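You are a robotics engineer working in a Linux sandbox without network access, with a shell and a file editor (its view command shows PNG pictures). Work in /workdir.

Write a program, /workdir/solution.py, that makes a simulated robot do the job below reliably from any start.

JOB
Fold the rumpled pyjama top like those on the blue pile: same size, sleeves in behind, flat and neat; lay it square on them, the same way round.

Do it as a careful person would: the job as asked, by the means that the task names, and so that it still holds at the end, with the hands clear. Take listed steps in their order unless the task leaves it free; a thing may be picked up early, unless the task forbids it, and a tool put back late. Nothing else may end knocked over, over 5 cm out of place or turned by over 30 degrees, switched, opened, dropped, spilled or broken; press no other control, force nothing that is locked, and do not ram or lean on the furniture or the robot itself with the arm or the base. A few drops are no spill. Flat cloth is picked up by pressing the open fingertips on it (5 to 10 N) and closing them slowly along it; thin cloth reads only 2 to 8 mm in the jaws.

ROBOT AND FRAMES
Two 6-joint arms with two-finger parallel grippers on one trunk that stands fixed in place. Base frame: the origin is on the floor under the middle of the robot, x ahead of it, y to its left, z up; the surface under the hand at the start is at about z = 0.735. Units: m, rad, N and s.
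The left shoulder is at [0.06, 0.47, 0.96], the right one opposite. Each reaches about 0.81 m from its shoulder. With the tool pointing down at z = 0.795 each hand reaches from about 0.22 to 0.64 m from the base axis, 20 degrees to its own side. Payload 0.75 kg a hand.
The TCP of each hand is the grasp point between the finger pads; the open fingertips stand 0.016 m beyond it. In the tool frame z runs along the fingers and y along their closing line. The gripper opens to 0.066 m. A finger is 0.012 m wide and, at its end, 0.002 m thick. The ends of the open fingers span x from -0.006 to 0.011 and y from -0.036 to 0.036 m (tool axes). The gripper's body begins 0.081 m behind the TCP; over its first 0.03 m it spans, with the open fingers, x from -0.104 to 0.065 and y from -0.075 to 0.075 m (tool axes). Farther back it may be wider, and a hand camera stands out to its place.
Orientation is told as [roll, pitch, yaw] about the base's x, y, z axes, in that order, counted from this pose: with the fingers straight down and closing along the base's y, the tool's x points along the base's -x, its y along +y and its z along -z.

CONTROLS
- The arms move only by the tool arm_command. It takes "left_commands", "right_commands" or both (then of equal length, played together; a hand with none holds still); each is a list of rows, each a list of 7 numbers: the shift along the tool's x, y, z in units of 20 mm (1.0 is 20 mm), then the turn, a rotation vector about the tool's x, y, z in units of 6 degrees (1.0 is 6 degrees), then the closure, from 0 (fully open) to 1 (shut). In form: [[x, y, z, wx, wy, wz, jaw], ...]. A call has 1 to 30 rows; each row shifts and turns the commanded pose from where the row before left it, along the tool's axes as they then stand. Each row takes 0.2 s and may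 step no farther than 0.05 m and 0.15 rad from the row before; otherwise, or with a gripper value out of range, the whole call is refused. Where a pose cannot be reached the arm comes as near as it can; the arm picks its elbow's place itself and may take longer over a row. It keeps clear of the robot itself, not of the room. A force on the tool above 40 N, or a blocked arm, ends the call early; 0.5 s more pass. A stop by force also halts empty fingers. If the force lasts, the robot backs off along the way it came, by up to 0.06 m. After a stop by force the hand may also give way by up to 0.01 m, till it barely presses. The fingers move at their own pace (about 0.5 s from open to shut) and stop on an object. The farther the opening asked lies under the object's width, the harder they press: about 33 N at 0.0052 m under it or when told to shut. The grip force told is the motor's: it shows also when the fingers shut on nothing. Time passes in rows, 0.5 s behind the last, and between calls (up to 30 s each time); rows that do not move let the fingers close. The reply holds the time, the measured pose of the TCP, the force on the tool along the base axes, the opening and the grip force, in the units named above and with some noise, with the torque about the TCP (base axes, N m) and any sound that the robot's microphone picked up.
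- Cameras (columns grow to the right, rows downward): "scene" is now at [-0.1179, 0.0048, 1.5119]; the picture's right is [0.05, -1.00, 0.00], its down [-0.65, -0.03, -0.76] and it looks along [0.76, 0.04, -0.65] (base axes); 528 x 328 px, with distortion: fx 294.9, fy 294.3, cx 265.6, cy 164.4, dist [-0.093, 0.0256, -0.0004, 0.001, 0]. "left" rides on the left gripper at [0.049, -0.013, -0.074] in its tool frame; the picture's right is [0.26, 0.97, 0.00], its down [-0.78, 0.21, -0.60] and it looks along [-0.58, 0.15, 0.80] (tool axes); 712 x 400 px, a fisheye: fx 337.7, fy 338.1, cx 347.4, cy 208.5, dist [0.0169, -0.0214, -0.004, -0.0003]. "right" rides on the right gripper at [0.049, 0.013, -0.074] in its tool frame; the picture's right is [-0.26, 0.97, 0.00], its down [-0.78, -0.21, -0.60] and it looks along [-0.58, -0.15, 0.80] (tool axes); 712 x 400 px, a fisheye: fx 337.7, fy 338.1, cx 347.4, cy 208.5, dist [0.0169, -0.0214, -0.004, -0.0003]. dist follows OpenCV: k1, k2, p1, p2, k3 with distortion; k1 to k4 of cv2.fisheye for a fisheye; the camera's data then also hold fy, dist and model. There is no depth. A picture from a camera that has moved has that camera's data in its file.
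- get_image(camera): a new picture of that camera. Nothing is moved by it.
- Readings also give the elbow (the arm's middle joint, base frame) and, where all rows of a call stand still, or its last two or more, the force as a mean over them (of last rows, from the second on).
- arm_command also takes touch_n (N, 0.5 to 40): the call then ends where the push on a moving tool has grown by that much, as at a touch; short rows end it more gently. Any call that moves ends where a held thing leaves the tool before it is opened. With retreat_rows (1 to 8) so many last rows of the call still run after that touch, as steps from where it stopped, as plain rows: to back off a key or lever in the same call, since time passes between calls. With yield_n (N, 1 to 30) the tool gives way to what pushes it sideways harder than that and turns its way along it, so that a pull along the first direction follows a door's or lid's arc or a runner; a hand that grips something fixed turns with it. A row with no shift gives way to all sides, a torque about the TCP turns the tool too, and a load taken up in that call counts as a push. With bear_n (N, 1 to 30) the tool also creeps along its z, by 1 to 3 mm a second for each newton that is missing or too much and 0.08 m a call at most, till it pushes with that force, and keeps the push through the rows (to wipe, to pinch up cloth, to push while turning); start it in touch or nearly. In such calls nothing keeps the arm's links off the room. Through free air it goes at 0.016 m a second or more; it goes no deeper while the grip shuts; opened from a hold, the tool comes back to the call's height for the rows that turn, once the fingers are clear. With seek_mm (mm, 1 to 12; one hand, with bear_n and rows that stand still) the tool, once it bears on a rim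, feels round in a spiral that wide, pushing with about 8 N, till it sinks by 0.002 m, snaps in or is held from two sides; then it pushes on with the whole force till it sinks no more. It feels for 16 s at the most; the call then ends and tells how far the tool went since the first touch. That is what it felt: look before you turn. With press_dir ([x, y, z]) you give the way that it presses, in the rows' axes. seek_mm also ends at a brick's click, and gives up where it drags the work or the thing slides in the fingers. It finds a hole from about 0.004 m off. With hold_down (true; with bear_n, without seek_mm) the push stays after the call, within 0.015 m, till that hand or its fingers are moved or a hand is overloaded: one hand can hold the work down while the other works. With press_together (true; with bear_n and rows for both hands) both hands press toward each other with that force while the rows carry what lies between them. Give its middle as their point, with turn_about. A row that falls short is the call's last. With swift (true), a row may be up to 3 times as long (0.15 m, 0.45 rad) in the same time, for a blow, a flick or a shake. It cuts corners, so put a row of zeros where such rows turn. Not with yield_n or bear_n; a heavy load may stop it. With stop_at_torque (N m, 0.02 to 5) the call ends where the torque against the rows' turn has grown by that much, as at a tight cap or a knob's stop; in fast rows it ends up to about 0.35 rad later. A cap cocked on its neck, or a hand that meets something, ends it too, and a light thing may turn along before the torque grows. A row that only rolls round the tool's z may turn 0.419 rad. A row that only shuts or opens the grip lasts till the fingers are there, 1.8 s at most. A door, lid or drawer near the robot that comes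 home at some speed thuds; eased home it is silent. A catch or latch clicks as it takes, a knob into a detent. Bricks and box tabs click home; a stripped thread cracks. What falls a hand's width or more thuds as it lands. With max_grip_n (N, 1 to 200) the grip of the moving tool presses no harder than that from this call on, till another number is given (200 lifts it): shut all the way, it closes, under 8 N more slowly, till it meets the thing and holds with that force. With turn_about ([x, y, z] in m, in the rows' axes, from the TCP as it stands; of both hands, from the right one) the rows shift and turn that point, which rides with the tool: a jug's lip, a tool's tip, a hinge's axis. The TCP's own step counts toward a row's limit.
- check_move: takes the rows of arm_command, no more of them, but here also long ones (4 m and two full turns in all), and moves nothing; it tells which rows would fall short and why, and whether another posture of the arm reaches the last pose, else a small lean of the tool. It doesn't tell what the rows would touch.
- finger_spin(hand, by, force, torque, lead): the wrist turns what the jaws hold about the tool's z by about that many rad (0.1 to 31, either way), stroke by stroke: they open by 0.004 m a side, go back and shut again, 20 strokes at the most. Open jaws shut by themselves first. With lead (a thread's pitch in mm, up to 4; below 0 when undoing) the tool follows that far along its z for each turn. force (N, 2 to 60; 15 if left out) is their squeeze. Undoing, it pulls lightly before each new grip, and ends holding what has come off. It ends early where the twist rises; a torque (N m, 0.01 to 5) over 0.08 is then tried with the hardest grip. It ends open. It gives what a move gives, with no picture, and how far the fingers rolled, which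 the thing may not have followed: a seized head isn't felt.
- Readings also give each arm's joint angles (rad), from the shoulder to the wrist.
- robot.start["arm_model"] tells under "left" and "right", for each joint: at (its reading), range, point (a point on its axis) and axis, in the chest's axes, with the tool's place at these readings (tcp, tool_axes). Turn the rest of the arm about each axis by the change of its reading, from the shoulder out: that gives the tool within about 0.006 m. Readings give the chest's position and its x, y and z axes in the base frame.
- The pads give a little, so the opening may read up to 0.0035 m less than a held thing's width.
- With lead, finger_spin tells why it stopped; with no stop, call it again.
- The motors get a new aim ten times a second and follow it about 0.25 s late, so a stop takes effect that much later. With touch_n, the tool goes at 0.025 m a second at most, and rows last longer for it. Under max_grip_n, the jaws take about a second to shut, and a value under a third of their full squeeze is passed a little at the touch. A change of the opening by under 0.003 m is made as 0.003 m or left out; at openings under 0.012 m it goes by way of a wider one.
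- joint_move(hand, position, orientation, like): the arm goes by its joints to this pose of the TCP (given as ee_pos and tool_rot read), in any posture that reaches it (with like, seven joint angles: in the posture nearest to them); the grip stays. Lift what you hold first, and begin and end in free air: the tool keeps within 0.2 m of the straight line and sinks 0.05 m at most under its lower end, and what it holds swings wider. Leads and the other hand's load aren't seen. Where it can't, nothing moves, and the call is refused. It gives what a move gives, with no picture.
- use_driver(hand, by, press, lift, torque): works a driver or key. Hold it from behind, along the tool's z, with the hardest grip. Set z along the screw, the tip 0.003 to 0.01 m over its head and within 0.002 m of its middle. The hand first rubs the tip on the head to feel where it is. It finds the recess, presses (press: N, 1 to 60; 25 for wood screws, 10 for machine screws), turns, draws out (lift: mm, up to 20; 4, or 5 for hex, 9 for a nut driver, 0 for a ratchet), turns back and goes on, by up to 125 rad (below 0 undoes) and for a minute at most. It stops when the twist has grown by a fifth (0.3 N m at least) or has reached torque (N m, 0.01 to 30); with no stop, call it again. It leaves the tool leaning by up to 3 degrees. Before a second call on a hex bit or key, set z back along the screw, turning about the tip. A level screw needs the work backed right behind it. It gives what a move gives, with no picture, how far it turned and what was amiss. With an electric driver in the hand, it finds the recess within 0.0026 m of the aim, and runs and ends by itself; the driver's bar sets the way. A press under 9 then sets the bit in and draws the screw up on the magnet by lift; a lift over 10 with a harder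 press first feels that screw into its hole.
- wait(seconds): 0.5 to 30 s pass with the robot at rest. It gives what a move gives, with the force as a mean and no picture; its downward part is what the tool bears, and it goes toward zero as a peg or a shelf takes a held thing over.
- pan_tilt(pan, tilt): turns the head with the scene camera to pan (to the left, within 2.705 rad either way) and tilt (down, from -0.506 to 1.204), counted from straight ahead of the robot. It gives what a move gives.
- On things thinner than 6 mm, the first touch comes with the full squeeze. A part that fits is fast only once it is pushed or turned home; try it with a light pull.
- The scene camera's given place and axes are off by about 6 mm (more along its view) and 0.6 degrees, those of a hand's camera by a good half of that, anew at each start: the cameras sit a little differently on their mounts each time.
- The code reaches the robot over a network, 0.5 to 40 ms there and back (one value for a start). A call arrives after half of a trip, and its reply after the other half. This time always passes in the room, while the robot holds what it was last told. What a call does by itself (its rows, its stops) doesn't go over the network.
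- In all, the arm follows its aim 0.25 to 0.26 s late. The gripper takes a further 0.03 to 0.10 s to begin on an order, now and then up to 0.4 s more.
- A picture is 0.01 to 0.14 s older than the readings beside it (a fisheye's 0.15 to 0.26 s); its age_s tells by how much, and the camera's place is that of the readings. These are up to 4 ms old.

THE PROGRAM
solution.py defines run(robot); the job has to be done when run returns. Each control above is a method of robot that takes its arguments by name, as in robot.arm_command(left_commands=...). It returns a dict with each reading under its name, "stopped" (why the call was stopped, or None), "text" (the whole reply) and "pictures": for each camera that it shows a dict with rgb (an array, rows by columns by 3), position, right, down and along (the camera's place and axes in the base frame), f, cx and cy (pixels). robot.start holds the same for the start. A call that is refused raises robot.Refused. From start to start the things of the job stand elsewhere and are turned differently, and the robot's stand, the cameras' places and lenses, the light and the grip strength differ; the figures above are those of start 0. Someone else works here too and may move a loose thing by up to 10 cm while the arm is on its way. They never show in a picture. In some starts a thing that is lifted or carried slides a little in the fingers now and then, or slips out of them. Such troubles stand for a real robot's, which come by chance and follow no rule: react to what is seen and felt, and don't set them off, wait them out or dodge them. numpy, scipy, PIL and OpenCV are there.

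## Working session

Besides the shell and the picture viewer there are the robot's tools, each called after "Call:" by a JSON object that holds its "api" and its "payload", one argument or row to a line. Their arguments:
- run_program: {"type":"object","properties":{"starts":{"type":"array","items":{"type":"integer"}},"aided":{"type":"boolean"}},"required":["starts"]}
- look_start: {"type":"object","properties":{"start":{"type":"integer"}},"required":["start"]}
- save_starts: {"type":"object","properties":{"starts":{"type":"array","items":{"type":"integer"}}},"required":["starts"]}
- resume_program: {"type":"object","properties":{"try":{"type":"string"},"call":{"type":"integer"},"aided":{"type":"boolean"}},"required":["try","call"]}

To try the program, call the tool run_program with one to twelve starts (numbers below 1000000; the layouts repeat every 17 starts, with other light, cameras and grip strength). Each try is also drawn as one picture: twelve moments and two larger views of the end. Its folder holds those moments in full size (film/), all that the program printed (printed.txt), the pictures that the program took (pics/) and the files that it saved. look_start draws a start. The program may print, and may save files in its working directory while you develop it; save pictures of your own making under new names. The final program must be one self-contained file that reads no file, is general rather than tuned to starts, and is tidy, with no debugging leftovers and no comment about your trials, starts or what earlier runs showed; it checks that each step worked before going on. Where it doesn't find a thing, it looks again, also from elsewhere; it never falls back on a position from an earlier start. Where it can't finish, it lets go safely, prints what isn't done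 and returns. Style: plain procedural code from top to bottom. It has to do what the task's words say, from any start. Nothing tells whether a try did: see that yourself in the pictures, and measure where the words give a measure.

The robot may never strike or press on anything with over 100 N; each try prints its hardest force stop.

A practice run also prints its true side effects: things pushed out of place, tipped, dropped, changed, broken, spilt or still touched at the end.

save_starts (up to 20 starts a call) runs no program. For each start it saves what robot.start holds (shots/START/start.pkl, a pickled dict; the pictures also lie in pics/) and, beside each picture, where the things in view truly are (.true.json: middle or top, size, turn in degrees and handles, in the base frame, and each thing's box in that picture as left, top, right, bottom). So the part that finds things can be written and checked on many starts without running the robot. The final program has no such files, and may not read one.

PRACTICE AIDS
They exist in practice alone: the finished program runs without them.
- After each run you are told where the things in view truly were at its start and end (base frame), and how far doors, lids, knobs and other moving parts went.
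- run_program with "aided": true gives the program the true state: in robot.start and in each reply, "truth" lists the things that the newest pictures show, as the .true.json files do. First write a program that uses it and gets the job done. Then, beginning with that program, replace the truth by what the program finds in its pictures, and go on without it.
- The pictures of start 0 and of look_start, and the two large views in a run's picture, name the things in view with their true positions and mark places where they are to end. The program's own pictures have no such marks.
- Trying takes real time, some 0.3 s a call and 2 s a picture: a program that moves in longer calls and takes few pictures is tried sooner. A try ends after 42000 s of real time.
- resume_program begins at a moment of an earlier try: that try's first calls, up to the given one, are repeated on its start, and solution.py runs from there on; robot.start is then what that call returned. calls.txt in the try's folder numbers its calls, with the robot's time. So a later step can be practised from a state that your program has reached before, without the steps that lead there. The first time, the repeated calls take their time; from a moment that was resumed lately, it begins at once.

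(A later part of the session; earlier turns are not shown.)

View /workdir/pics/a.png

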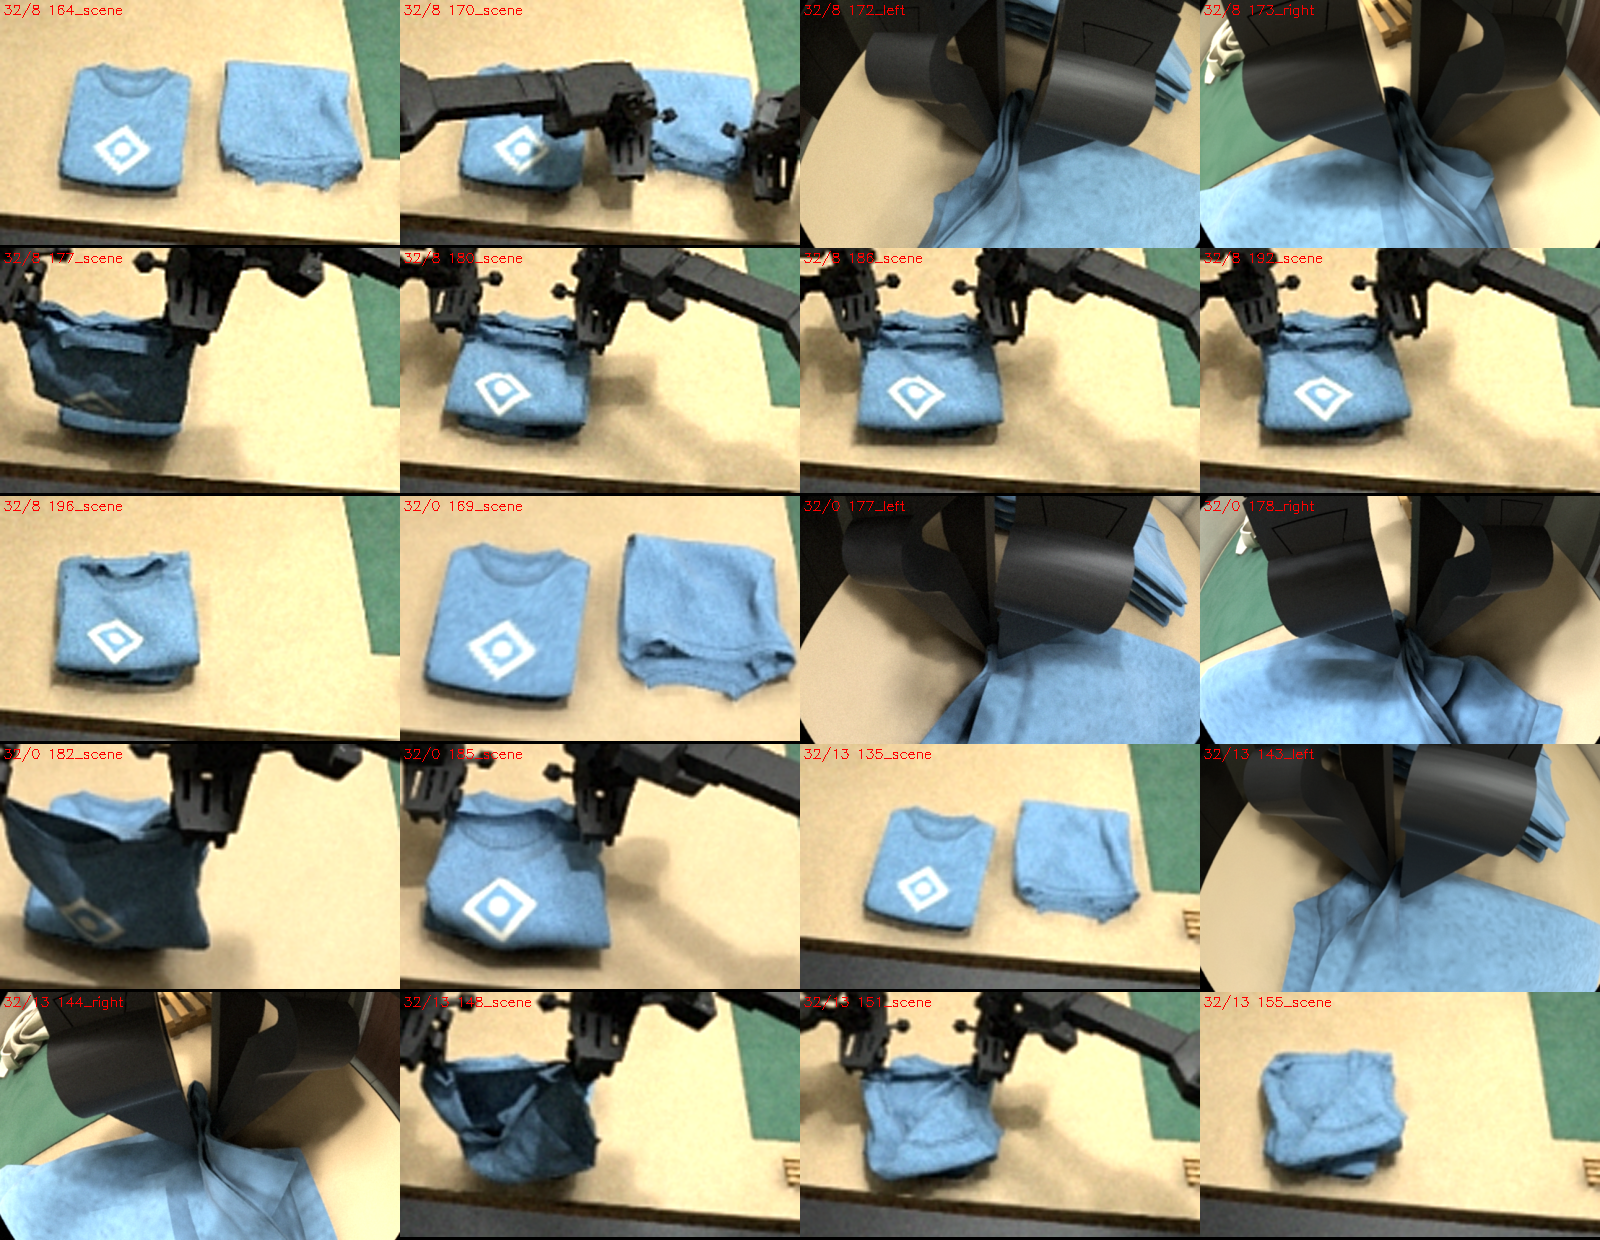

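```bash
cd /workdir/dev && for s in 0 8 13; do echo == $s; awk '/widths/{f=1} f{print} /find_packet/{if(f)exit}' /workdir/runs/032_start$s/log.txt | grep -v "pile {" | cut -c1-220; done
```

```text
== 0
 194.6  1015 widths [0.188 0.194 0.198 0.2   0.19 ]
 199.9  1018   #119 20  l[0.485 0.16  0.79 ] e[-0.  3. -6.] F[ 4. -3.  4.] w48.6 q4=0.1 r[0.319 0.145 0.786] e[-3. -4. -9.] F[1. 1. 3.] w49.0 q4=-0.4
 199.9  1019   #120 pic ['141_left'] [[0.36, 0.163, 0.742], [0.464, 0.159, 0.754], [0.384, -0.147, 0.759], [0.446, -0.179, 0.74]] [0.392, -0.252, 0.737] 0.56
 199.9  1019 < find_again (<pic>, {pic:<pic>, mask:<(380, 581)>, print:<(380, 581)>, hidden:<(380, 581)>, z:0.738}, [0.483 0.155]) -> [0.001 0.   ]
 199.9  1020   #121 pic ['142_right'] [[0.36, 0.163, 0.742], [0.464, 0.159, 0.754], [0.384, -0.147, 0.759], [0.446, -0.179, 0.74]] [0.392, -0.252, 0.737] 0.56
 199.9  1020 < find_again (<pic>, {pic:<pic>, mask:<(380, 581)>, print:<(380, 581)>, hidden:<(380, 581)>, z:0.738}, [0.327 0.153]) -> [0.004 0.002]
 201.1  1023   #122 2  l[0.488 0.156 0.77 ] e[ 2. -1.  2.] F[-15.  11.   4.] w48.6 q4=0.1 r[0.326 0.155 0.77 ] e[-1.  4.  3.] F[ -7. -22.   4.] w49.0 q4=-0.4
 201.9  1029   #123 1  l[0.486 0.156 0.768] e[ 0. -0. -0.] F[ 8. -4.  1.] w48.6 q4=0.1 r[0.326 0.149 0.763] e[-0. -2. -3.] F[ 7. 25. -8.] w49.0 q4=-0.4
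 205.6  1065   #124 13  l[0.482 0.148 0.755] e[ -4.  -8. -10.] F[-0. -1. 14.] w3.8 q4=0.1 r[0.334 0.164 0.761] e[ 8. 14. -3.] F[ -9. -22.   7.] w1.6 q4=-0.4
 205.6  1065 < pinch ({left:{spot:[0.479 0.146], yaw:-0.018, lean:[-0.002 -0.1  ], out:[0.018 1.   ], dip:0.100, opening:0.050, cost:0.000, inner:[0.482 0.13 ], offset:[0. -> True
 209.2  1104   #125 15  l[0.474 0.061 0.875] e[ -8.  -2. -16.] F[-16.  16.  -2.] w3.8 q4=0.0 r[0.356 0.072 0.862] e[  7.   8. -27.] F[ 8. 17. -5.] w1.3 q4=-0.1
 209.2  1105   #126 pic ['148_scene'] [[0.391, 0.096, 0.842], [0.463, 0.061, 0.886], [0.411, -0.008, 0.758], [0.471, -0.045, 0.74]] [0.412, -0.114, 0.737] 0.35 pile (0.391, 0.321, 0.766, -3.0) (0.401, 0.321, 0.745, -5.0)
 209.2  1105 < find_again (<pic>, {pic:<pic>, mask:<(380, 581)>, print:<(380, 581)>, hidden:<(380, 581)>, z:0.738}, [ 0.4   -0.226], [0.003 0.145], 70) -> [0.022 0.138]
 209.2  1105 drawn [0.022 0.138] {'left': array([ 0.505, -0.061]), 'right': array([ 0.358, -0.068])}
 211.5  1134   #127 8  l[ 0.503 -0.054  0.775] e[ 2.  3. -2.] F[-17.  21.   5.] w3.8 q4=0.0 r[ 0.352 -0.081  0.775] e[-3. -3. -1.] F[1. 1. 4.] w1.3 q4=0.0
 212.3  1144   #128 1  l[ 0.503 -0.058  0.776] e[ 1. -1.  0.] F[-19.  23.   5.] w3.8 q4=0.0 r[ 0.358 -0.074  0.779] e[2. 3. 2.] F[-7. -9.  3.] w1.3 q4=0.0
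 212.3  1145   #129 pic ['151_scene'] [[0.381, -0.074, 0.764], [0.489, -0.054, 0.783], [0.41, -0.016, 0.751], [0.471, -0.05, 0.74]] [0.41, -0.115, 0.737] 0.29 pile (0.391, 0.321, 0.766, -3.0) (0.401, 0.321, 0.745, -5.0)
 212.3  1147   #130 pic ['152_left'] [[0.381, -0.074, 0.764], [0.489, -0.054, 0.783], [0.41, -0.016, 0.751], [0.471, -0.05, 0.74]] [0.41, -0.115, 0.737] 0.29
 212.3  1148   #131 pic ['153_right'] [[0.381, -0.074, 0.764], [0.489, -0.054, 0.783], [0.41, -0.016, 0.751], [0.471, -0.05, 0.74]] [0.41, -0.115, 0.737] 0.29
 214.1  1172   #132 5  l[ 0.5   -0.098  0.776] e[-0. -0. -0.] F[-16.  24.   6.] w15.7 q4=-0.0 r[ 0.336 -0.11   0.778] e[-0.  2.  2.] F[ 6.  9. -7.] w16.3 q4=0.0
 215.5  1187   #133 4  l[ 0.5   -0.099  0.873] e[-1. -1. -3.] F[-1.  3. -9.] w15.7 q4=-0.0 r[ 0.341 -0.107  0.881] e[4. 5. 4.] F[-1.  0. -6.] w16.3 q4=0.0
 215.5  1187 < fold_hem_over ({pic:<pic>, mask:<(380, 581)>, print:<(380, 581)>, hidden:<(380, 581)>, z:0.738}, {nape:[ 0.399 -0.246], angle:-1.589, scale:[1.018 0.988], score:0.9 -> True
 219.3  1196   #134 16  l[0.239 0.496 1.036] e[-1. -4.  6.] F[ 1.  1. -8.] w63.4 q4=-0.0 r[ 0.242 -0.493  1.038] e[2. 7. 8.] F[ 3.  1. -5.] w65.9 q4=-0.0
 219.3  1197   #135 pic ['157_scene'] [[0.381, -0.089, 0.758], [0.499, -0.14, 0.753], [0.417, -0.031, 0.751], [0.473, -0.074, 0.74]] [0.402, -0.13, 0.737] 0.3 pile (0.391, 0.321, 0.766, -3.0) (0.401, 0.321, 0.745, -5.0)
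 219.3  1198 < find_packet (<(380, 581)>, -1.589) -> {centre:[ 0.445 -0.028], angle:-1.798, size:[0.211 0.208], fill:0.960}
== 8
 196.0  1131 widths [0.188 0.18  0.188 0.19  0.194]
 201.2  1134   #114 20  l[0.462 0.158 0.792] e[-2.  3. -4.] F[ 4. -2.  4.] w49.9 q4=0.1 r[0.298 0.14  0.793] e[-3. -3. -2.] F[1. 4. 4.] w49.9 q4=-0.4
 201.2  1135   #115 pic ['138_left'] [[0.343, 0.152, 0.742], [0.448, 0.161, 0.745], [0.382, -0.148, 0.755], [0.441, -0.171, 0.741]] [0.404, -0.261, 0.737] 0.53
 201.2  1135 < find_again (<pic>, {pic:<pic>, mask:<(380, 581)>, print:<(380, 581)>, hidden:<(380, 581)>, z:0.738}, [0.462 0.153]) -> [ 0.001 -0.003]
 201.2  1136   #116 pic ['139_right'] [[0.343, 0.152, 0.742], [0.448, 0.161, 0.745], [0.382, -0.148, 0.755], [0.441, -0.171, 0.741]] [0.404, -0.261, 0.737] 0.53
 201.2  1136 < find_again (<pic>, {pic:<pic>, mask:<(380, 581)>, print:<(380, 581)>, hidden:<(380, 581)>, z:0.738}, [0.306 0.147]) -> [0.001 0.005]
 202.3  1137   #117 2  l[0.469 0.152 0.77 ] e[3. 0. 2.] F[-12.   9.   4.] w49.9 q4=0.1 r[0.302 0.151 0.768] e[0. 3. 1.] F[ -7. -23.   4.] w49.9 q4=-0.4
 206.0  1178   #118 13  l[0.467 0.145 0.749] e[ -2.  -7. -18.] F[-1.  3. 15.] w7.4 q4=0.1 r[0.312 0.16  0.758] e[10.  9. -7.] F[ -4. -13.  12.] w4.7 q4=-0.4
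 206.0  1178 < pinch ({left:{spot:[0.465 0.143], yaw:0.022, lean:[ 0.002 -0.1  ], out:[-0.022  1.   ], dip:0.100, opening:0.050, cost:0.000, inner:[0.462 0.128], offset:[  -> True
 209.4  1220   #119 14  l[0.457 0.055 0.879] e[ -9.  -3. -12.] F[-15.  16.  -2.] w6.2 q4=0.0 r[0.329 0.063 0.871] e[  2.   4. -19.] F[ 7. 16. -5.] w4.3 q4=-0.1
 209.4  1221   #120 pic ['144_scene'] [[0.352, 0.077, 0.855], [0.442, 0.059, 0.882], [0.383, 0.009, 0.754], [0.441, -0.02, 0.741]] [0.397, -0.107, 0.737] 0.31 pile (0.456, 0.407, 0.766, 0.0) (0.466, 0.41, 0.745, -2.0)
 209.4  1221 < find_again (<pic>, {pic:<pic>, mask:<(380, 581)>, print:<(380, 581)>, hidden:<(380, 581)>, z:0.738}, [ 0.393 -0.238], [-0.003  0.145], 70) -> [-0.004  0.154]
 209.4  1221 drawn [-0.004  0.154] {'left': array([ 0.47 , -0.053]), 'right': array([ 0.322, -0.066])}
 211.7  1251   #121 8  l[ 0.469 -0.05   0.777] e[ 0.  1. -0.] F[-16.  20.   5.] w6.2 q4=0.0 r[ 0.32  -0.078  0.775] e[-1. -3. -2.] F[1. 3. 6.] w4.3 q4=0.0
 211.7  1251   #122 pic ['146_scene'] [[0.342, -0.079, 0.754], [0.459, -0.044, 0.778], [0.385, 0.005, 0.752], [0.441, -0.02, 0.74]] [0.398, -0.107, 0.737] 0.28 pile
 211.7  1253   #123 pic ['147_left'] [[0.342, -0.079, 0.753], [0.459, -0.044, 0.778], [0.385, 0.005, 0.752], [0.441, -0.02, 0.74]] [0.398, -0.107, 0.737] 0.28
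 211.7  1254   #124 pic ['148_right'] [[0.342, -0.079, 0.753], [0.459, -0.044, 0.778], [0.385, 0.005, 0.752], [0.441, -0.02, 0.74]] [0.398, -0.107, 0.737] 0.28
 213.3  1271   #125 5  l[ 0.473 -0.088  0.779] e[3. 2. 2.] F[-2.  3.  3.] w16.4 q4=0.0 r[ 0.303 -0.11   0.777] e[2. 3. 2.] F[ 7. 10. -7.] w16.4 q4=0.0
 214.7  1283   #126 4  l[ 0.473 -0.09   0.876] e[ 3.  0. -1.] F[-2.  3. -7.] w16.4 q4=-0.0 r[ 0.306 -0.11   0.878] e[4. 3. 3.] F[-1.  0. -9.] w16.4 q4=0.0
 214.7  1283 < fold_hem_over ({pic:<pic>, mask:<(380, 581)>, print:<(380, 581)>, hidden:<(380, 581)>, z:0.738}, {nape:[ 0.393 -0.258], angle:-1.549, scale:[1.005 1.003], score:0.9 -> True
 218.4  1290   #127 16  l[0.235 0.494 1.033] e[-5. -6.  3.] F[ 3. -0. -8.] w65.9 q4=-0.0 r[ 0.239 -0.497  1.037] e[-1.  3.  7.] F[ 2.  1. -6.] w65.9 q4=-0.0
 218.4  1290   #128 pic ['152_scene'] [[0.332, -0.096, 0.753], [0.465, -0.119, 0.756], [0.392, -0.009, 0.75], [0.444, -0.039, 0.74]] [0.395, -0.121, 0.737] 0.29 pile (0.456, 0.407, 0.766, 0.0) (0.466, 0.41, 0.745, -2.0)
 218.4  1291 < find_packet (<(380, 581)>, -1.549) -> {centre:[ 0.399 -0.012], angle:-1.636, size:[0.213 0.203], fill:0.968}
== 13
 144.8   810 widths [0.186 0.188 0.19  0.194 0.188]
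 150.0   813   #89 20  l[0.481 0.143 0.793] e[-1.  3. -3.] F[ 3. -3.  4.] w49.6 q4=0.1 r[0.321 0.143 0.792] e[-2. -2. -2.] F[2. 5. 4.] w49.8 q4=-0.5
 150.0   813   #90 pic ['108_left'] [[0.355, 0.155, 0.74], [0.436, 0.144, 0.745], [0.362, -0.172, 0.747], [0.445, -0.187, 0.742]] [0.385, -0.267, 0.737] 0.53
 150.0   813 < find_again (<pic>, {pic:<pic>, mask:<(380, 581)>, print:<(380, 581)>, hidden:<(380, 581)>, z:0.738}, [0.479 0.139]) -> [0.    0.003]
 150.0   814   #91 pic ['109_right'] [[0.355, 0.155, 0.74], [0.436, 0.144, 0.745], [0.362, -0.172, 0.747], [0.445, -0.187, 0.742]] [0.385, -0.267, 0.737] 0.53
 150.0   814 < find_again (<pic>, {pic:<pic>, mask:<(380, 581)>, print:<(380, 581)>, hidden:<(380, 581)>, z:0.738}, [0.328 0.149]) -> [-0.007  0.012]
 151.1   816   #92 2  l[0.481 0.143 0.765] e[-1.  0. -2.] F[ 2. -1.  4.] w49.6 q4=0.1 r[0.317 0.16  0.768] e[1. 2. 2.] F[ -7. -24.   4.] w49.8 q4=-0.5
 153.1   829   #93 13  l[0.479 0.143 0.754] e[-3.  0. -9.] F[ 6. -3. 17.] w49.9 q4=0.1 r[0.319 0.167 0.756] e[  2.   7. -10.] F[ -5. -13.   8.] w49.9 q4=-0.5 !! right hand out of reach, approached as far as the arm can: 
 153.1   829 < pinch ({left:{spot:[0.476 0.142], yaw:-0.049, lean:[-0.005 -0.1  ], out:[0.049 0.999], dip:0.100, opening:0.050, cost:0.000, inner:[0.478 0.114], offset:[0. -> True
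 156.4   856   #94 14  l[0.474 0.049 0.881] e[ -2.   0. -10.] F[-16.  17.  -2.] w3.6 q4=0.0 r[0.334 0.07  0.883] e[-0.  2. -6.] F[ 7. 18. -5.] w2.4 q4=-0.2
 156.4   856   #95 pic ['114_scene'] [[0.351, 0.079, 0.875], [0.434, 0.054, 0.89], [0.377, -0.013, 0.747], [0.458, -0.04, 0.742]] [0.389, -0.115, 0.737] 0.31 pile (0.583, 0.31, 0.766, 32.0) (0.588, 0.315, 0.745, 30.0)
 156.4   856 < find_again (<pic>, {pic:<pic>, mask:<(380, 581)>, print:<(380, 581)>, hidden:<(380, 581)>, z:0.738}, [ 0.388 -0.243], [0.007 0.145], 70) -> [0.011 0.152]
 156.4   856 drawn [0.011 0.152] {'left': array([ 0.476, -0.06 ]), 'right': array([ 0.331, -0.061])}
 158.7   877   #96 8  l[ 0.471 -0.056  0.777] e[-2.  1. -0.] F[ 3. -3.  4.] w3.6 q4=0.0 r[ 0.329 -0.074  0.778] e[-1. -3.  2.] F[2. 4. 4.] w2.4 q4=-0.0
 158.7   877   #97 pic ['116_scene'] [[0.348, -0.08, 0.761], [0.43, -0.06, 0.783], [0.378, -0.015, 0.746], [0.457, -0.042, 0.74]] [0.388, -0.116, 0.737] 0.27 pile (0.583, 0.31, 0.766, 32.0) (0.588, 0.315, 0.745, 30.0)
 158.7   878   #98 pic ['117_left'] [[0.348, -0.08, 0.761], [0.43, -0.061, 0.783], [0.378, -0.015, 0.746], [0.457, -0.042, 0.74]] [0.388, -0.116, 0.737] 0.27
 158.7   879   #99 pic ['118_right'] [[0.348, -0.08, 0.761], [0.431, -0.061, 0.783], [0.378, -0.015, 0.746], [0.457, -0.042, 0.74]] [0.388, -0.116, 0.737] 0.27
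 160.3   893   #100 5  l[ 0.47  -0.096  0.776] e[ 0.  1. -1.] F[-9. 13.  6.] w15.6 q4=0.0 r[ 0.308 -0.106  0.777] e[ 0.  2. -1.] F[ 6. 10. -6.] w16.3 q4=0.0
 161.7   913   #101 4  l[ 0.469 -0.098  0.875] e[-1. -2. -2.] F[ 4. -7. -5.] w15.6 q4=0.0 r[ 0.311 -0.103  0.88 ] e[3. 4. 1.] F[-1. -1. -8.] w16.3 q4=0.0
 161.7   913 < fold_hem_over ({pic:<pic>, mask:<(380, 581)>, print:<(380, 581)>, hidden:<(380, 581)>, z:0.738}, {nape:[ 0.387 -0.263], angle:-1.620, scale:[1.011 0.996], score:0.9 -> True
 165.5   916   #102 16  l[0.239 0.498 1.036] e[-1. -2.  6.] F[ 4. -1. -7.] w63.9 q4=-0.0 r[ 0.241 -0.498  1.03 ] e[1. 2. 0.] F[ 3.  1. -7.] w65.8 q4=0.0
 165.5   916   #103 pic ['122_scene'] [[0.341, -0.087, 0.752], [0.438, -0.113, 0.747], [0.377, -0.014, 0.746], [0.457, -0.042, 0.74]] [0.388, -0.116, 0.737] 0.29 pile
 165.5   917 < find_packet (<(380, 581)>, -1.620) -> {centre:[ 0.409 -0.006], angle:-1.707, size:[0.213 0.196], fill:0.965}
```

```bash
cd /workdir/dev && C="(0.40,-0.03)" H=80 COLS=5 Z=380 python3 two.py 32:0:139,148,152,153,157 32:8:136,144,147,148,152 32:13:106,114,117,118,122
```

```text
(705, 1900, 3)
```

View /workdir/pics/a.png

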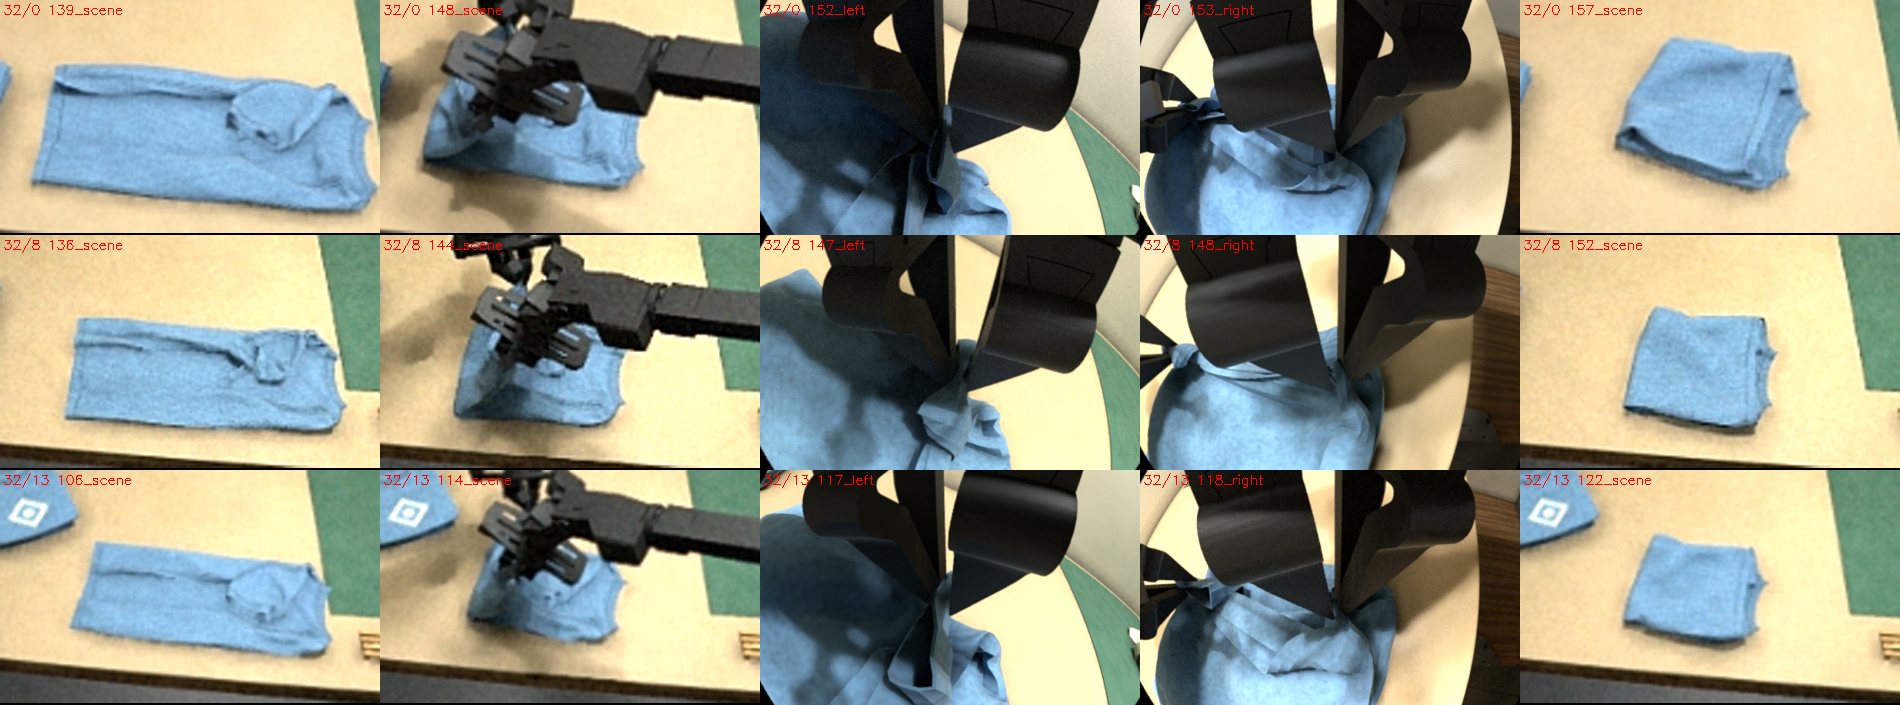

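```bash
cd /workdir/dev && for s in 0 8 13; do echo == $s; grep -v -E "pic \[|find_again|pile \{" /workdir/runs/032_start$s/log.txt | grep -B4 "< pinch" | grep -E "#[0-9]+ (1|2|3|13) |< pinch" | sed -E 's/< pinch.*-> /   PINCH /; s/ q4=[-0-9.]*//g; s/^ *([0-9]+)\.[0-9] +[0-9]+/\1/; s/  +/ /g' | cut -c1-150; done
```

```text
== 0
63 #44 1 l[0.498 0.17 0.763] e[-3. 1. -5.] F[11. -8. -1.] w42.2 r[ 0.511 -0.202 0.763] e[-3. -0. -5.] F[15. 9. -6.] w49.6
66 #45 13 l[0.502 0.167 0.753] e[ 2. -2. -15.] F[-14. 8. 14.] w3.8 r[ 0.516 -0.2 0.758] e[ 2. 1. -10.] F[-12. -6. 3.] w0.0
67 #46 1 l[0.505 0.168 0.754] e[ 4. -0. 0.] F[-8. 6. 13.] w32.3 r[ 0.515 -0.2 0.758] e[ 2. 2. -1.] F[-7. -4. 4.] w33.0
68 #47 3 l[0.502 0.171 0.829] e[ 1. 2. -15.] F[-2. 2. -6.] w32.6 r[ 0.517 -0.2 0.837] e[ 3. 2. -12.] F[-0. -1. -7.] w33.0
68 PINCH False
79 #54 1 l[0.501 0.174 0.767] e[-0. -1. -1.] F[ 17. -13. -6.] w41.0 r[ 0.521 -0.19 0.768] e[-2. 0. -0.] F[16. 10. -6.] w50.9
82 #55 13 l[0.509 0.17 0.756] e[ 7. -5. -12.] F[-10. 6. 10.] w2.6 r[ 0.526 -0.186 0.764] e[ 3. 4. -4.] F[-15. -9. 4.] w0.0
83 #56 1 l[0.509 0.171 0.754] e[ 8. -4. -2.] F[-15. 11. 8.] w33.3 r[ 0.526 -0.186 0.764] e[ 4. 4. -0.] F[ 1. -0. 3.] w33.0
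84 #57 3 l[0.503 0.175 0.819] e[ 1. 1. -27.] F[-2. 2. -8.] w33.6 r[ 0.524 -0.189 0.838] e[ 2. 2. -16.] F[ 7. 4. -6.] w33.0
84 PINCH False
94 #63 2 l[0.495 0.169 0.768] e[-0. -2. 0.] F[-16. 10. 5.] w41.6 r[ 0.526 -0.185 0.77 ] e[1. 2. 2.] F[-8. -6. 2.] w49.6
97 #64 13 l[0.501 0.164 0.754] e[ 5. -6. -15.] F[-12. 7. 13.] w3.5 r[ 0.53 -0.182 0.755] e[ 4. 3. -15.] F[-12. -8. 11.] w4.2
97 PINCH True
118 #75 2 l[0.51 0.1 0.77] e[-2. -2. 2.] F[-21. 16. 3.] w51.2 r[ 0.472 -0.232 0.769] e[3. 1. 1.] F[-9. -6. 3.] w49.9
121 #76 13 l[0.515 0.097 0.754] e[ 5. -3. -16.] F[-5. 3. 12.] w3.2 r[ 0.476 -0.229 0.754] e[ 4. 3. -14.] F[-8. -5. 12.] w5.8
121 PINCH True
148 #88 1 l[0.528 0.138 0.767] e[-1. 1. -1.] F[ 24. -17. -6.] w51.2 r[ 0.602 -0.162 0.767] e[-2. -0. -1.] F[25. 12. -6.] w49.6
151 #89 13 l[0.533 0.136 0.76 ] e[ 4. -2. -8.] F[ 6. -4. 2.] w1.6 r[ 0.609 -0.155 0.767] e[ 6. 6. -1.] F[-23. -10. 3.] w0.0
153 #90 1 l[0.532 0.136 0.76 ] e[ 3. -2. -1.] F[-13. 9. -1.] w32.6 r[ 0.609 -0.155 0.767] e[6. 7. 0.] F[-20. -11. 3.] w33.0
154 #91 3 l[0.528 0.139 0.83 ] e[ -1. 1. -20.] F[-3. 2. -7.] w32.6 r[ 0.606 -0.157 0.834] e[ 3. 5. -22.] F[ 2. 1. -6.] w33.0
154 PINCH False
164 #98 1 l[0.531 0.138 0.766] e[ 0. 1. -2.] F[ 17. -12. -1.] w51.2 r[ 0.592 -0.162 0.766] e[-2. -1. -2.] F[25. 13. -6.] w49.6
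167 #99 13 l[0.533 0.137 0.755] e[ 2. -1. -13.] F[-5. 3. 6.] w1.9 r[ 0.599 -0.157 0.765] e[ 5. 4. -3.] F[-21. -10. 3.] w0.0
168 #100 1 l[0.533 0.137 0.754] e[ 3. -1. -1.] F[-4. 2. 6.] w33.0 r[ 0.599 -0.156 0.764] e[ 5. 4. -1.] F[-22. -11. 4.] w33.0
169 #101 3 l[0.531 0.139 0.83 ] e[ 0. 1. -16.] F[-3. 3. -7.] w33.0 r[ 0.596 -0.157 0.835] e[ 2. 4. -20.] F[-0. -1. -6.] w33.0
169 PINCH False
179 #107 2 l[0.53 0.137 0.771] e[1. 1. 3.] F[-21. 16. 4.] w49.9 r[ 0.601 -0.16 0.771] e[2. 1. 3.] F[-22. -12. 3.] w49.9
183 #108 13 l[0.533 0.134 0.753] e[ 3. -2. -17.] F[-16. 11. 10.] w4.5 r[ 0.606 -0.152 0.758] e[ 6. 8. -12.] F[-19. -9. 10.] w3.2
183 PINCH True
201 #122 2 l[0.488 0.156 0.77 ] e[ 2. -1. 2.] F[-15. 11. 4.] w48.6 r[0.326 0.155 0.77 ] e[-1. 4. 3.] F[ -7. -22. 4.] w49.0
201 #123 1 l[0.486 0.156 0.768] e[ 0. -0. -0.] F[ 8. -4. 1.] w48.6 r[0.326 0.149 0.763] e[-0. -2. -3.] F[ 7. 25. -8.] w49.0
205 #124 13 l[0.482 0.148 0.755] e[ -4. -8. -10.] F[-0. -1. 14.] w3.8 r[0.334 0.164 0.761] e[ 8. 14. -3.] F[ -9. -22. 7.] w1.6
205 PINCH True
250 #151 2 l[ 0.339 -0.06 0.774] e[1. 1. 1.] F[ 4. -7. 5.] w57.0 r[ 0.356 -0.235 0.774] e[-1. 2. 1.] F[1. 2. 6.] w57.0
254 #152 13 l[ 0.341 -0.064 0.755] e[ 2. -4. -11.] F[-1. -1. 9.] w2.9 r[ 0.362 -0.236 0.753] e[ 6. -1. -13.] F[-8. -5. 19.] w5.1
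254 PINCH True
== 8
64 #44 2 l[0.483 0.166 0.767] e[ 0. -2. -1.] F[-13. 10. 4.] w41.7 r[ 0.561 -0.194 0.77 ] e[2. 2. 2.] F[-20. -12. 3.] w51.1
67 #45 13 l[0.487 0.163 0.75 ] e[ 4. -3. -17.] F[-14. 10. 8.] w4.3 r[ 0.567 -0.192 0.753] e[ 6. 2. -17.] F[-7. -4. 11.] w4.7
67 PINCH True
88 #56 2 l[0.487 0.103 0.769] e[-1. -0. 1.] F[ 4. -4. 4.] w51.5 r[ 0.459 -0.239 0.768] e[3. 3. 0.] F[-10. -6. 4.] w49.5
91 #57 13 l[0.491 0.102 0.751] e[ 4. -1. -18.] F[-4. 4. 11.] w5.9 r[ 0.465 -0.236 0.753] e[ 6. 3. -15.] F[-8. -5. 12.] w3.5
91 PINCH True
111 #69 1 l[0.515 0.141 0.77 ] e[ 2. -1. 2.] F[-17. 12. 4.] w51.5 r[ 0.585 -0.167 0.764] e[-1. -0. -4.] F[23. 12. -7.] w51.5
115 #70 13 l[0.52 0.14 0.751] e[ 8. -3. -17.] F[-18. 12. 11.] w5.1 r[ 0.594 -0.163 0.765] e[ 7. 4. -3.] F[-22. -12. 3.] w0.0
116 #71 1 l[0.521 0.14 0.75 ] e[ 9. -2. -0.] F[-5. 4. 9.] w33.1 r[ 0.594 -0.162 0.765] e[7. 5. 0.] F[-1. -1. 3.] w33.1
117 #72 3 l[0.518 0.142 0.831] e[ 5. 0. -10.] F[-2. 2. -6.] w33.1 r[ 0.588 -0.163 0.832] e[ 1. 4. -23.] F[-0. 0. -6.] w33.1
117 PINCH False
126 #78 2 l[0.477 0.137 0.769] e[2. 2. 1.] F[ 4. -3. 4.] w49.1 r[ 0.453 -0.219 0.767] e[ 1. -1. -1.] F[3. 2. 5.] w51.9
129 #79 13 l[0.481 0.135 0.751] e[ 4. -3. -18.] F[ 4. -2. 13.] w3.5 r[ 0.455 -0.217 0.753] e[ 2. 2. -14.] F[ 6. 3. 11.] w6.2
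129 PINCH True
154 #90 2 l[0.447 0.138 0.765] e[-0. -1. -3.] F[ 3. -2. 4.] w49.9 r[ 0.45 -0.212 0.769] e[-1. -1. 1.] F[-4. -2. 4.] w49.9
157 #91 13 l[0.45 0.136 0.751] e[ 3. -2. -14.] F[-6. 6. 13.] w4.7 r[ 0.454 -0.211 0.753] e[ 4. 2. -16.] F[-8. -5. 11.] w5.1
157 PINCH True
177 #102 2 l[0.509 0.137 0.769] e[-0. -3. 1.] F[-18. 12. 4.] w51.5 r[ 0.589 -0.171 0.767] e[-4. 0. -1.] F[4. 1. 4.] w49.5
180 #103 13 l[0.514 0.136 0.75 ] e[ 5. -1. -19.] F[-16. 12. 12.] w5.1 r[ 0.59 -0.165 0.754] e[ 1. 5. -14.] F[-20. -10. 10.] w3.5
180 PINCH True
202 #117 2 l[0.469 0.152 0.77 ] e[3. 0. 2.] F[-12. 9. 4.] w49.9 r[0.302 0.151 0.768] e[0. 3. 1.] F[ -7. -23. 4.] w49.9
206 #118 13 l[0.467 0.145 0.749] e[ -2. -7. -18.] F[-1. 3. 15.] w7.4 r[0.312 0.16 0.758] e[10. 9. -7.] F[ -4. -13. 12.] w4.7
206 PINCH True
250 #144 2 l[ 0.359 -0.066 0.77 ] e[-2. -2. -2.] F[ 3. -5. 4.] w56.9 r[ 0.347 -0.234 0.773] e[-1. 1. 0.] F[1. 3. 4.] w56.9
254 #145 13 l[ 0.367 -0.07 0.754] e[ 8. -4. -9.] F[ 4. -8. 10.] w6.6 r[ 0.354 -0.234 0.756] e[ 7. 0. -9.] F[-5. -4. 19.] w6.6
254 PINCH True
== 13
65 #43 2 l[0.483 0.175 0.769] e[2. 0. 1.] F[ 4. -2. 4.] w40.9 r[ 0.554 -0.187 0.77 ] e[ 1. -0. 2.] F[5. 2. 4.] w51.2
68 #44 13 l[0.483 0.169 0.753] e[ 0. -6. -17.] F[ 6. -6. 12.] w3.6 r[ 0.557 -0.185 0.75 ] e[ 3. 2. -19.] F[-14. -9. 12.] w4.3
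68 PINCH True
89 #56 1 l[0.5 0.083 0.767] e[-2. 1. -1.] F[ 23. -20. -5.] w49.9 r[ 0.468 -0.264 0.766] e[-1. 0. -2.] F[ 8. 4. -1.] w49.9
93 #57 13 l[0.504 0.079 0.763] e[ 2. -3. -5.] F[-18. 15. 4.] w0.0 r[ 0.474 -0.261 0.752] e[ 5. 3. -16.] F[-4. -2. 13.] w4.0
94 #58 1 l[0.505 0.079 0.763] e[ 3. -3. 0.] F[-5. 3. -0.] w33.0 r[ 0.472 -0.26 0.752] e[ 4. 4. -1.] F[-2. 0. 12.] w32.9
95 #59 3 l[0.505 0.078 0.835] e[ 3. -4. -18.] F[ 21. -18. -3.] w33.0 r[ 0.47 -0.262 0.831] e[ 2. 2. -12.] F[-2. -0. -6.] w33.1
95 PINCH False
105 #65 2 l[0.499 0.082 0.769] e[-1. -1. 1.] F[-18. 17. 4.] w49.9 r[ 0.476 -0.262 0.769] e[2. 1. 1.] F[-11. -5. 4.] w51.7
108 #66 13 l[0.504 0.076 0.753] e[ 5. -6. -16.] F[-4. 3. 10.] w4.3 r[ 0.481 -0.259 0.751] e[ 5. 4. -18.] F[-4. -3. 10.] w4.0
108 PINCH True
129 #77 2 l[0.533 0.124 0.77 ] e[1. 0. 2.] F[-20. 14. 4.] w51.4 r[ 0.588 -0.183 0.768] e[ 0. 1. -0.] F[6. 2. 3.] w51.4
132 #78 13 l[0.536 0.121 0.753] e[ 2. -3. -17.] F[-5. 3. 11.] w4.0 r[ 0.589 -0.179 0.749] e[ 1. 4. -19.] F[-19. -11. 11.] w2.9
132 PINCH True
151 #92 2 l[0.481 0.143 0.765] e[-1. 0. -2.] F[ 2. -1. 4.] w49.6 r[0.317 0.16 0.768] e[1. 2. 2.] F[ -7. -24. 4.] w49.8
153 #93 13 l[0.479 0.143 0.754] e[-3. 0. -9.] F[ 6. -3. 17.] w49.9 r[0.319 0.167 0.756] e[ 2. 7. -10.] F[ -5. -13. 8.] w49.9 !! right hand out of reac
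153 PINCH True
198 #119 2 l[ 0.35 -0.052 0.772] e[ 0. -1. -0.] F[ 10. -23. -6.] w57.0 r[ 0.341 -0.22 0.774] e[-1. 2. 2.] F[1. 2. 6.] w56.9
201 #120 13 l[ 0.361 -0.06 0.761] e[11. -8. -4.] F[-10. 20. 5.] w4.5 r[ 0.347 -0.221 0.755] e[ 6. -2. -11.] F[-3. -4. 17.] w7.6
201 PINCH True
```

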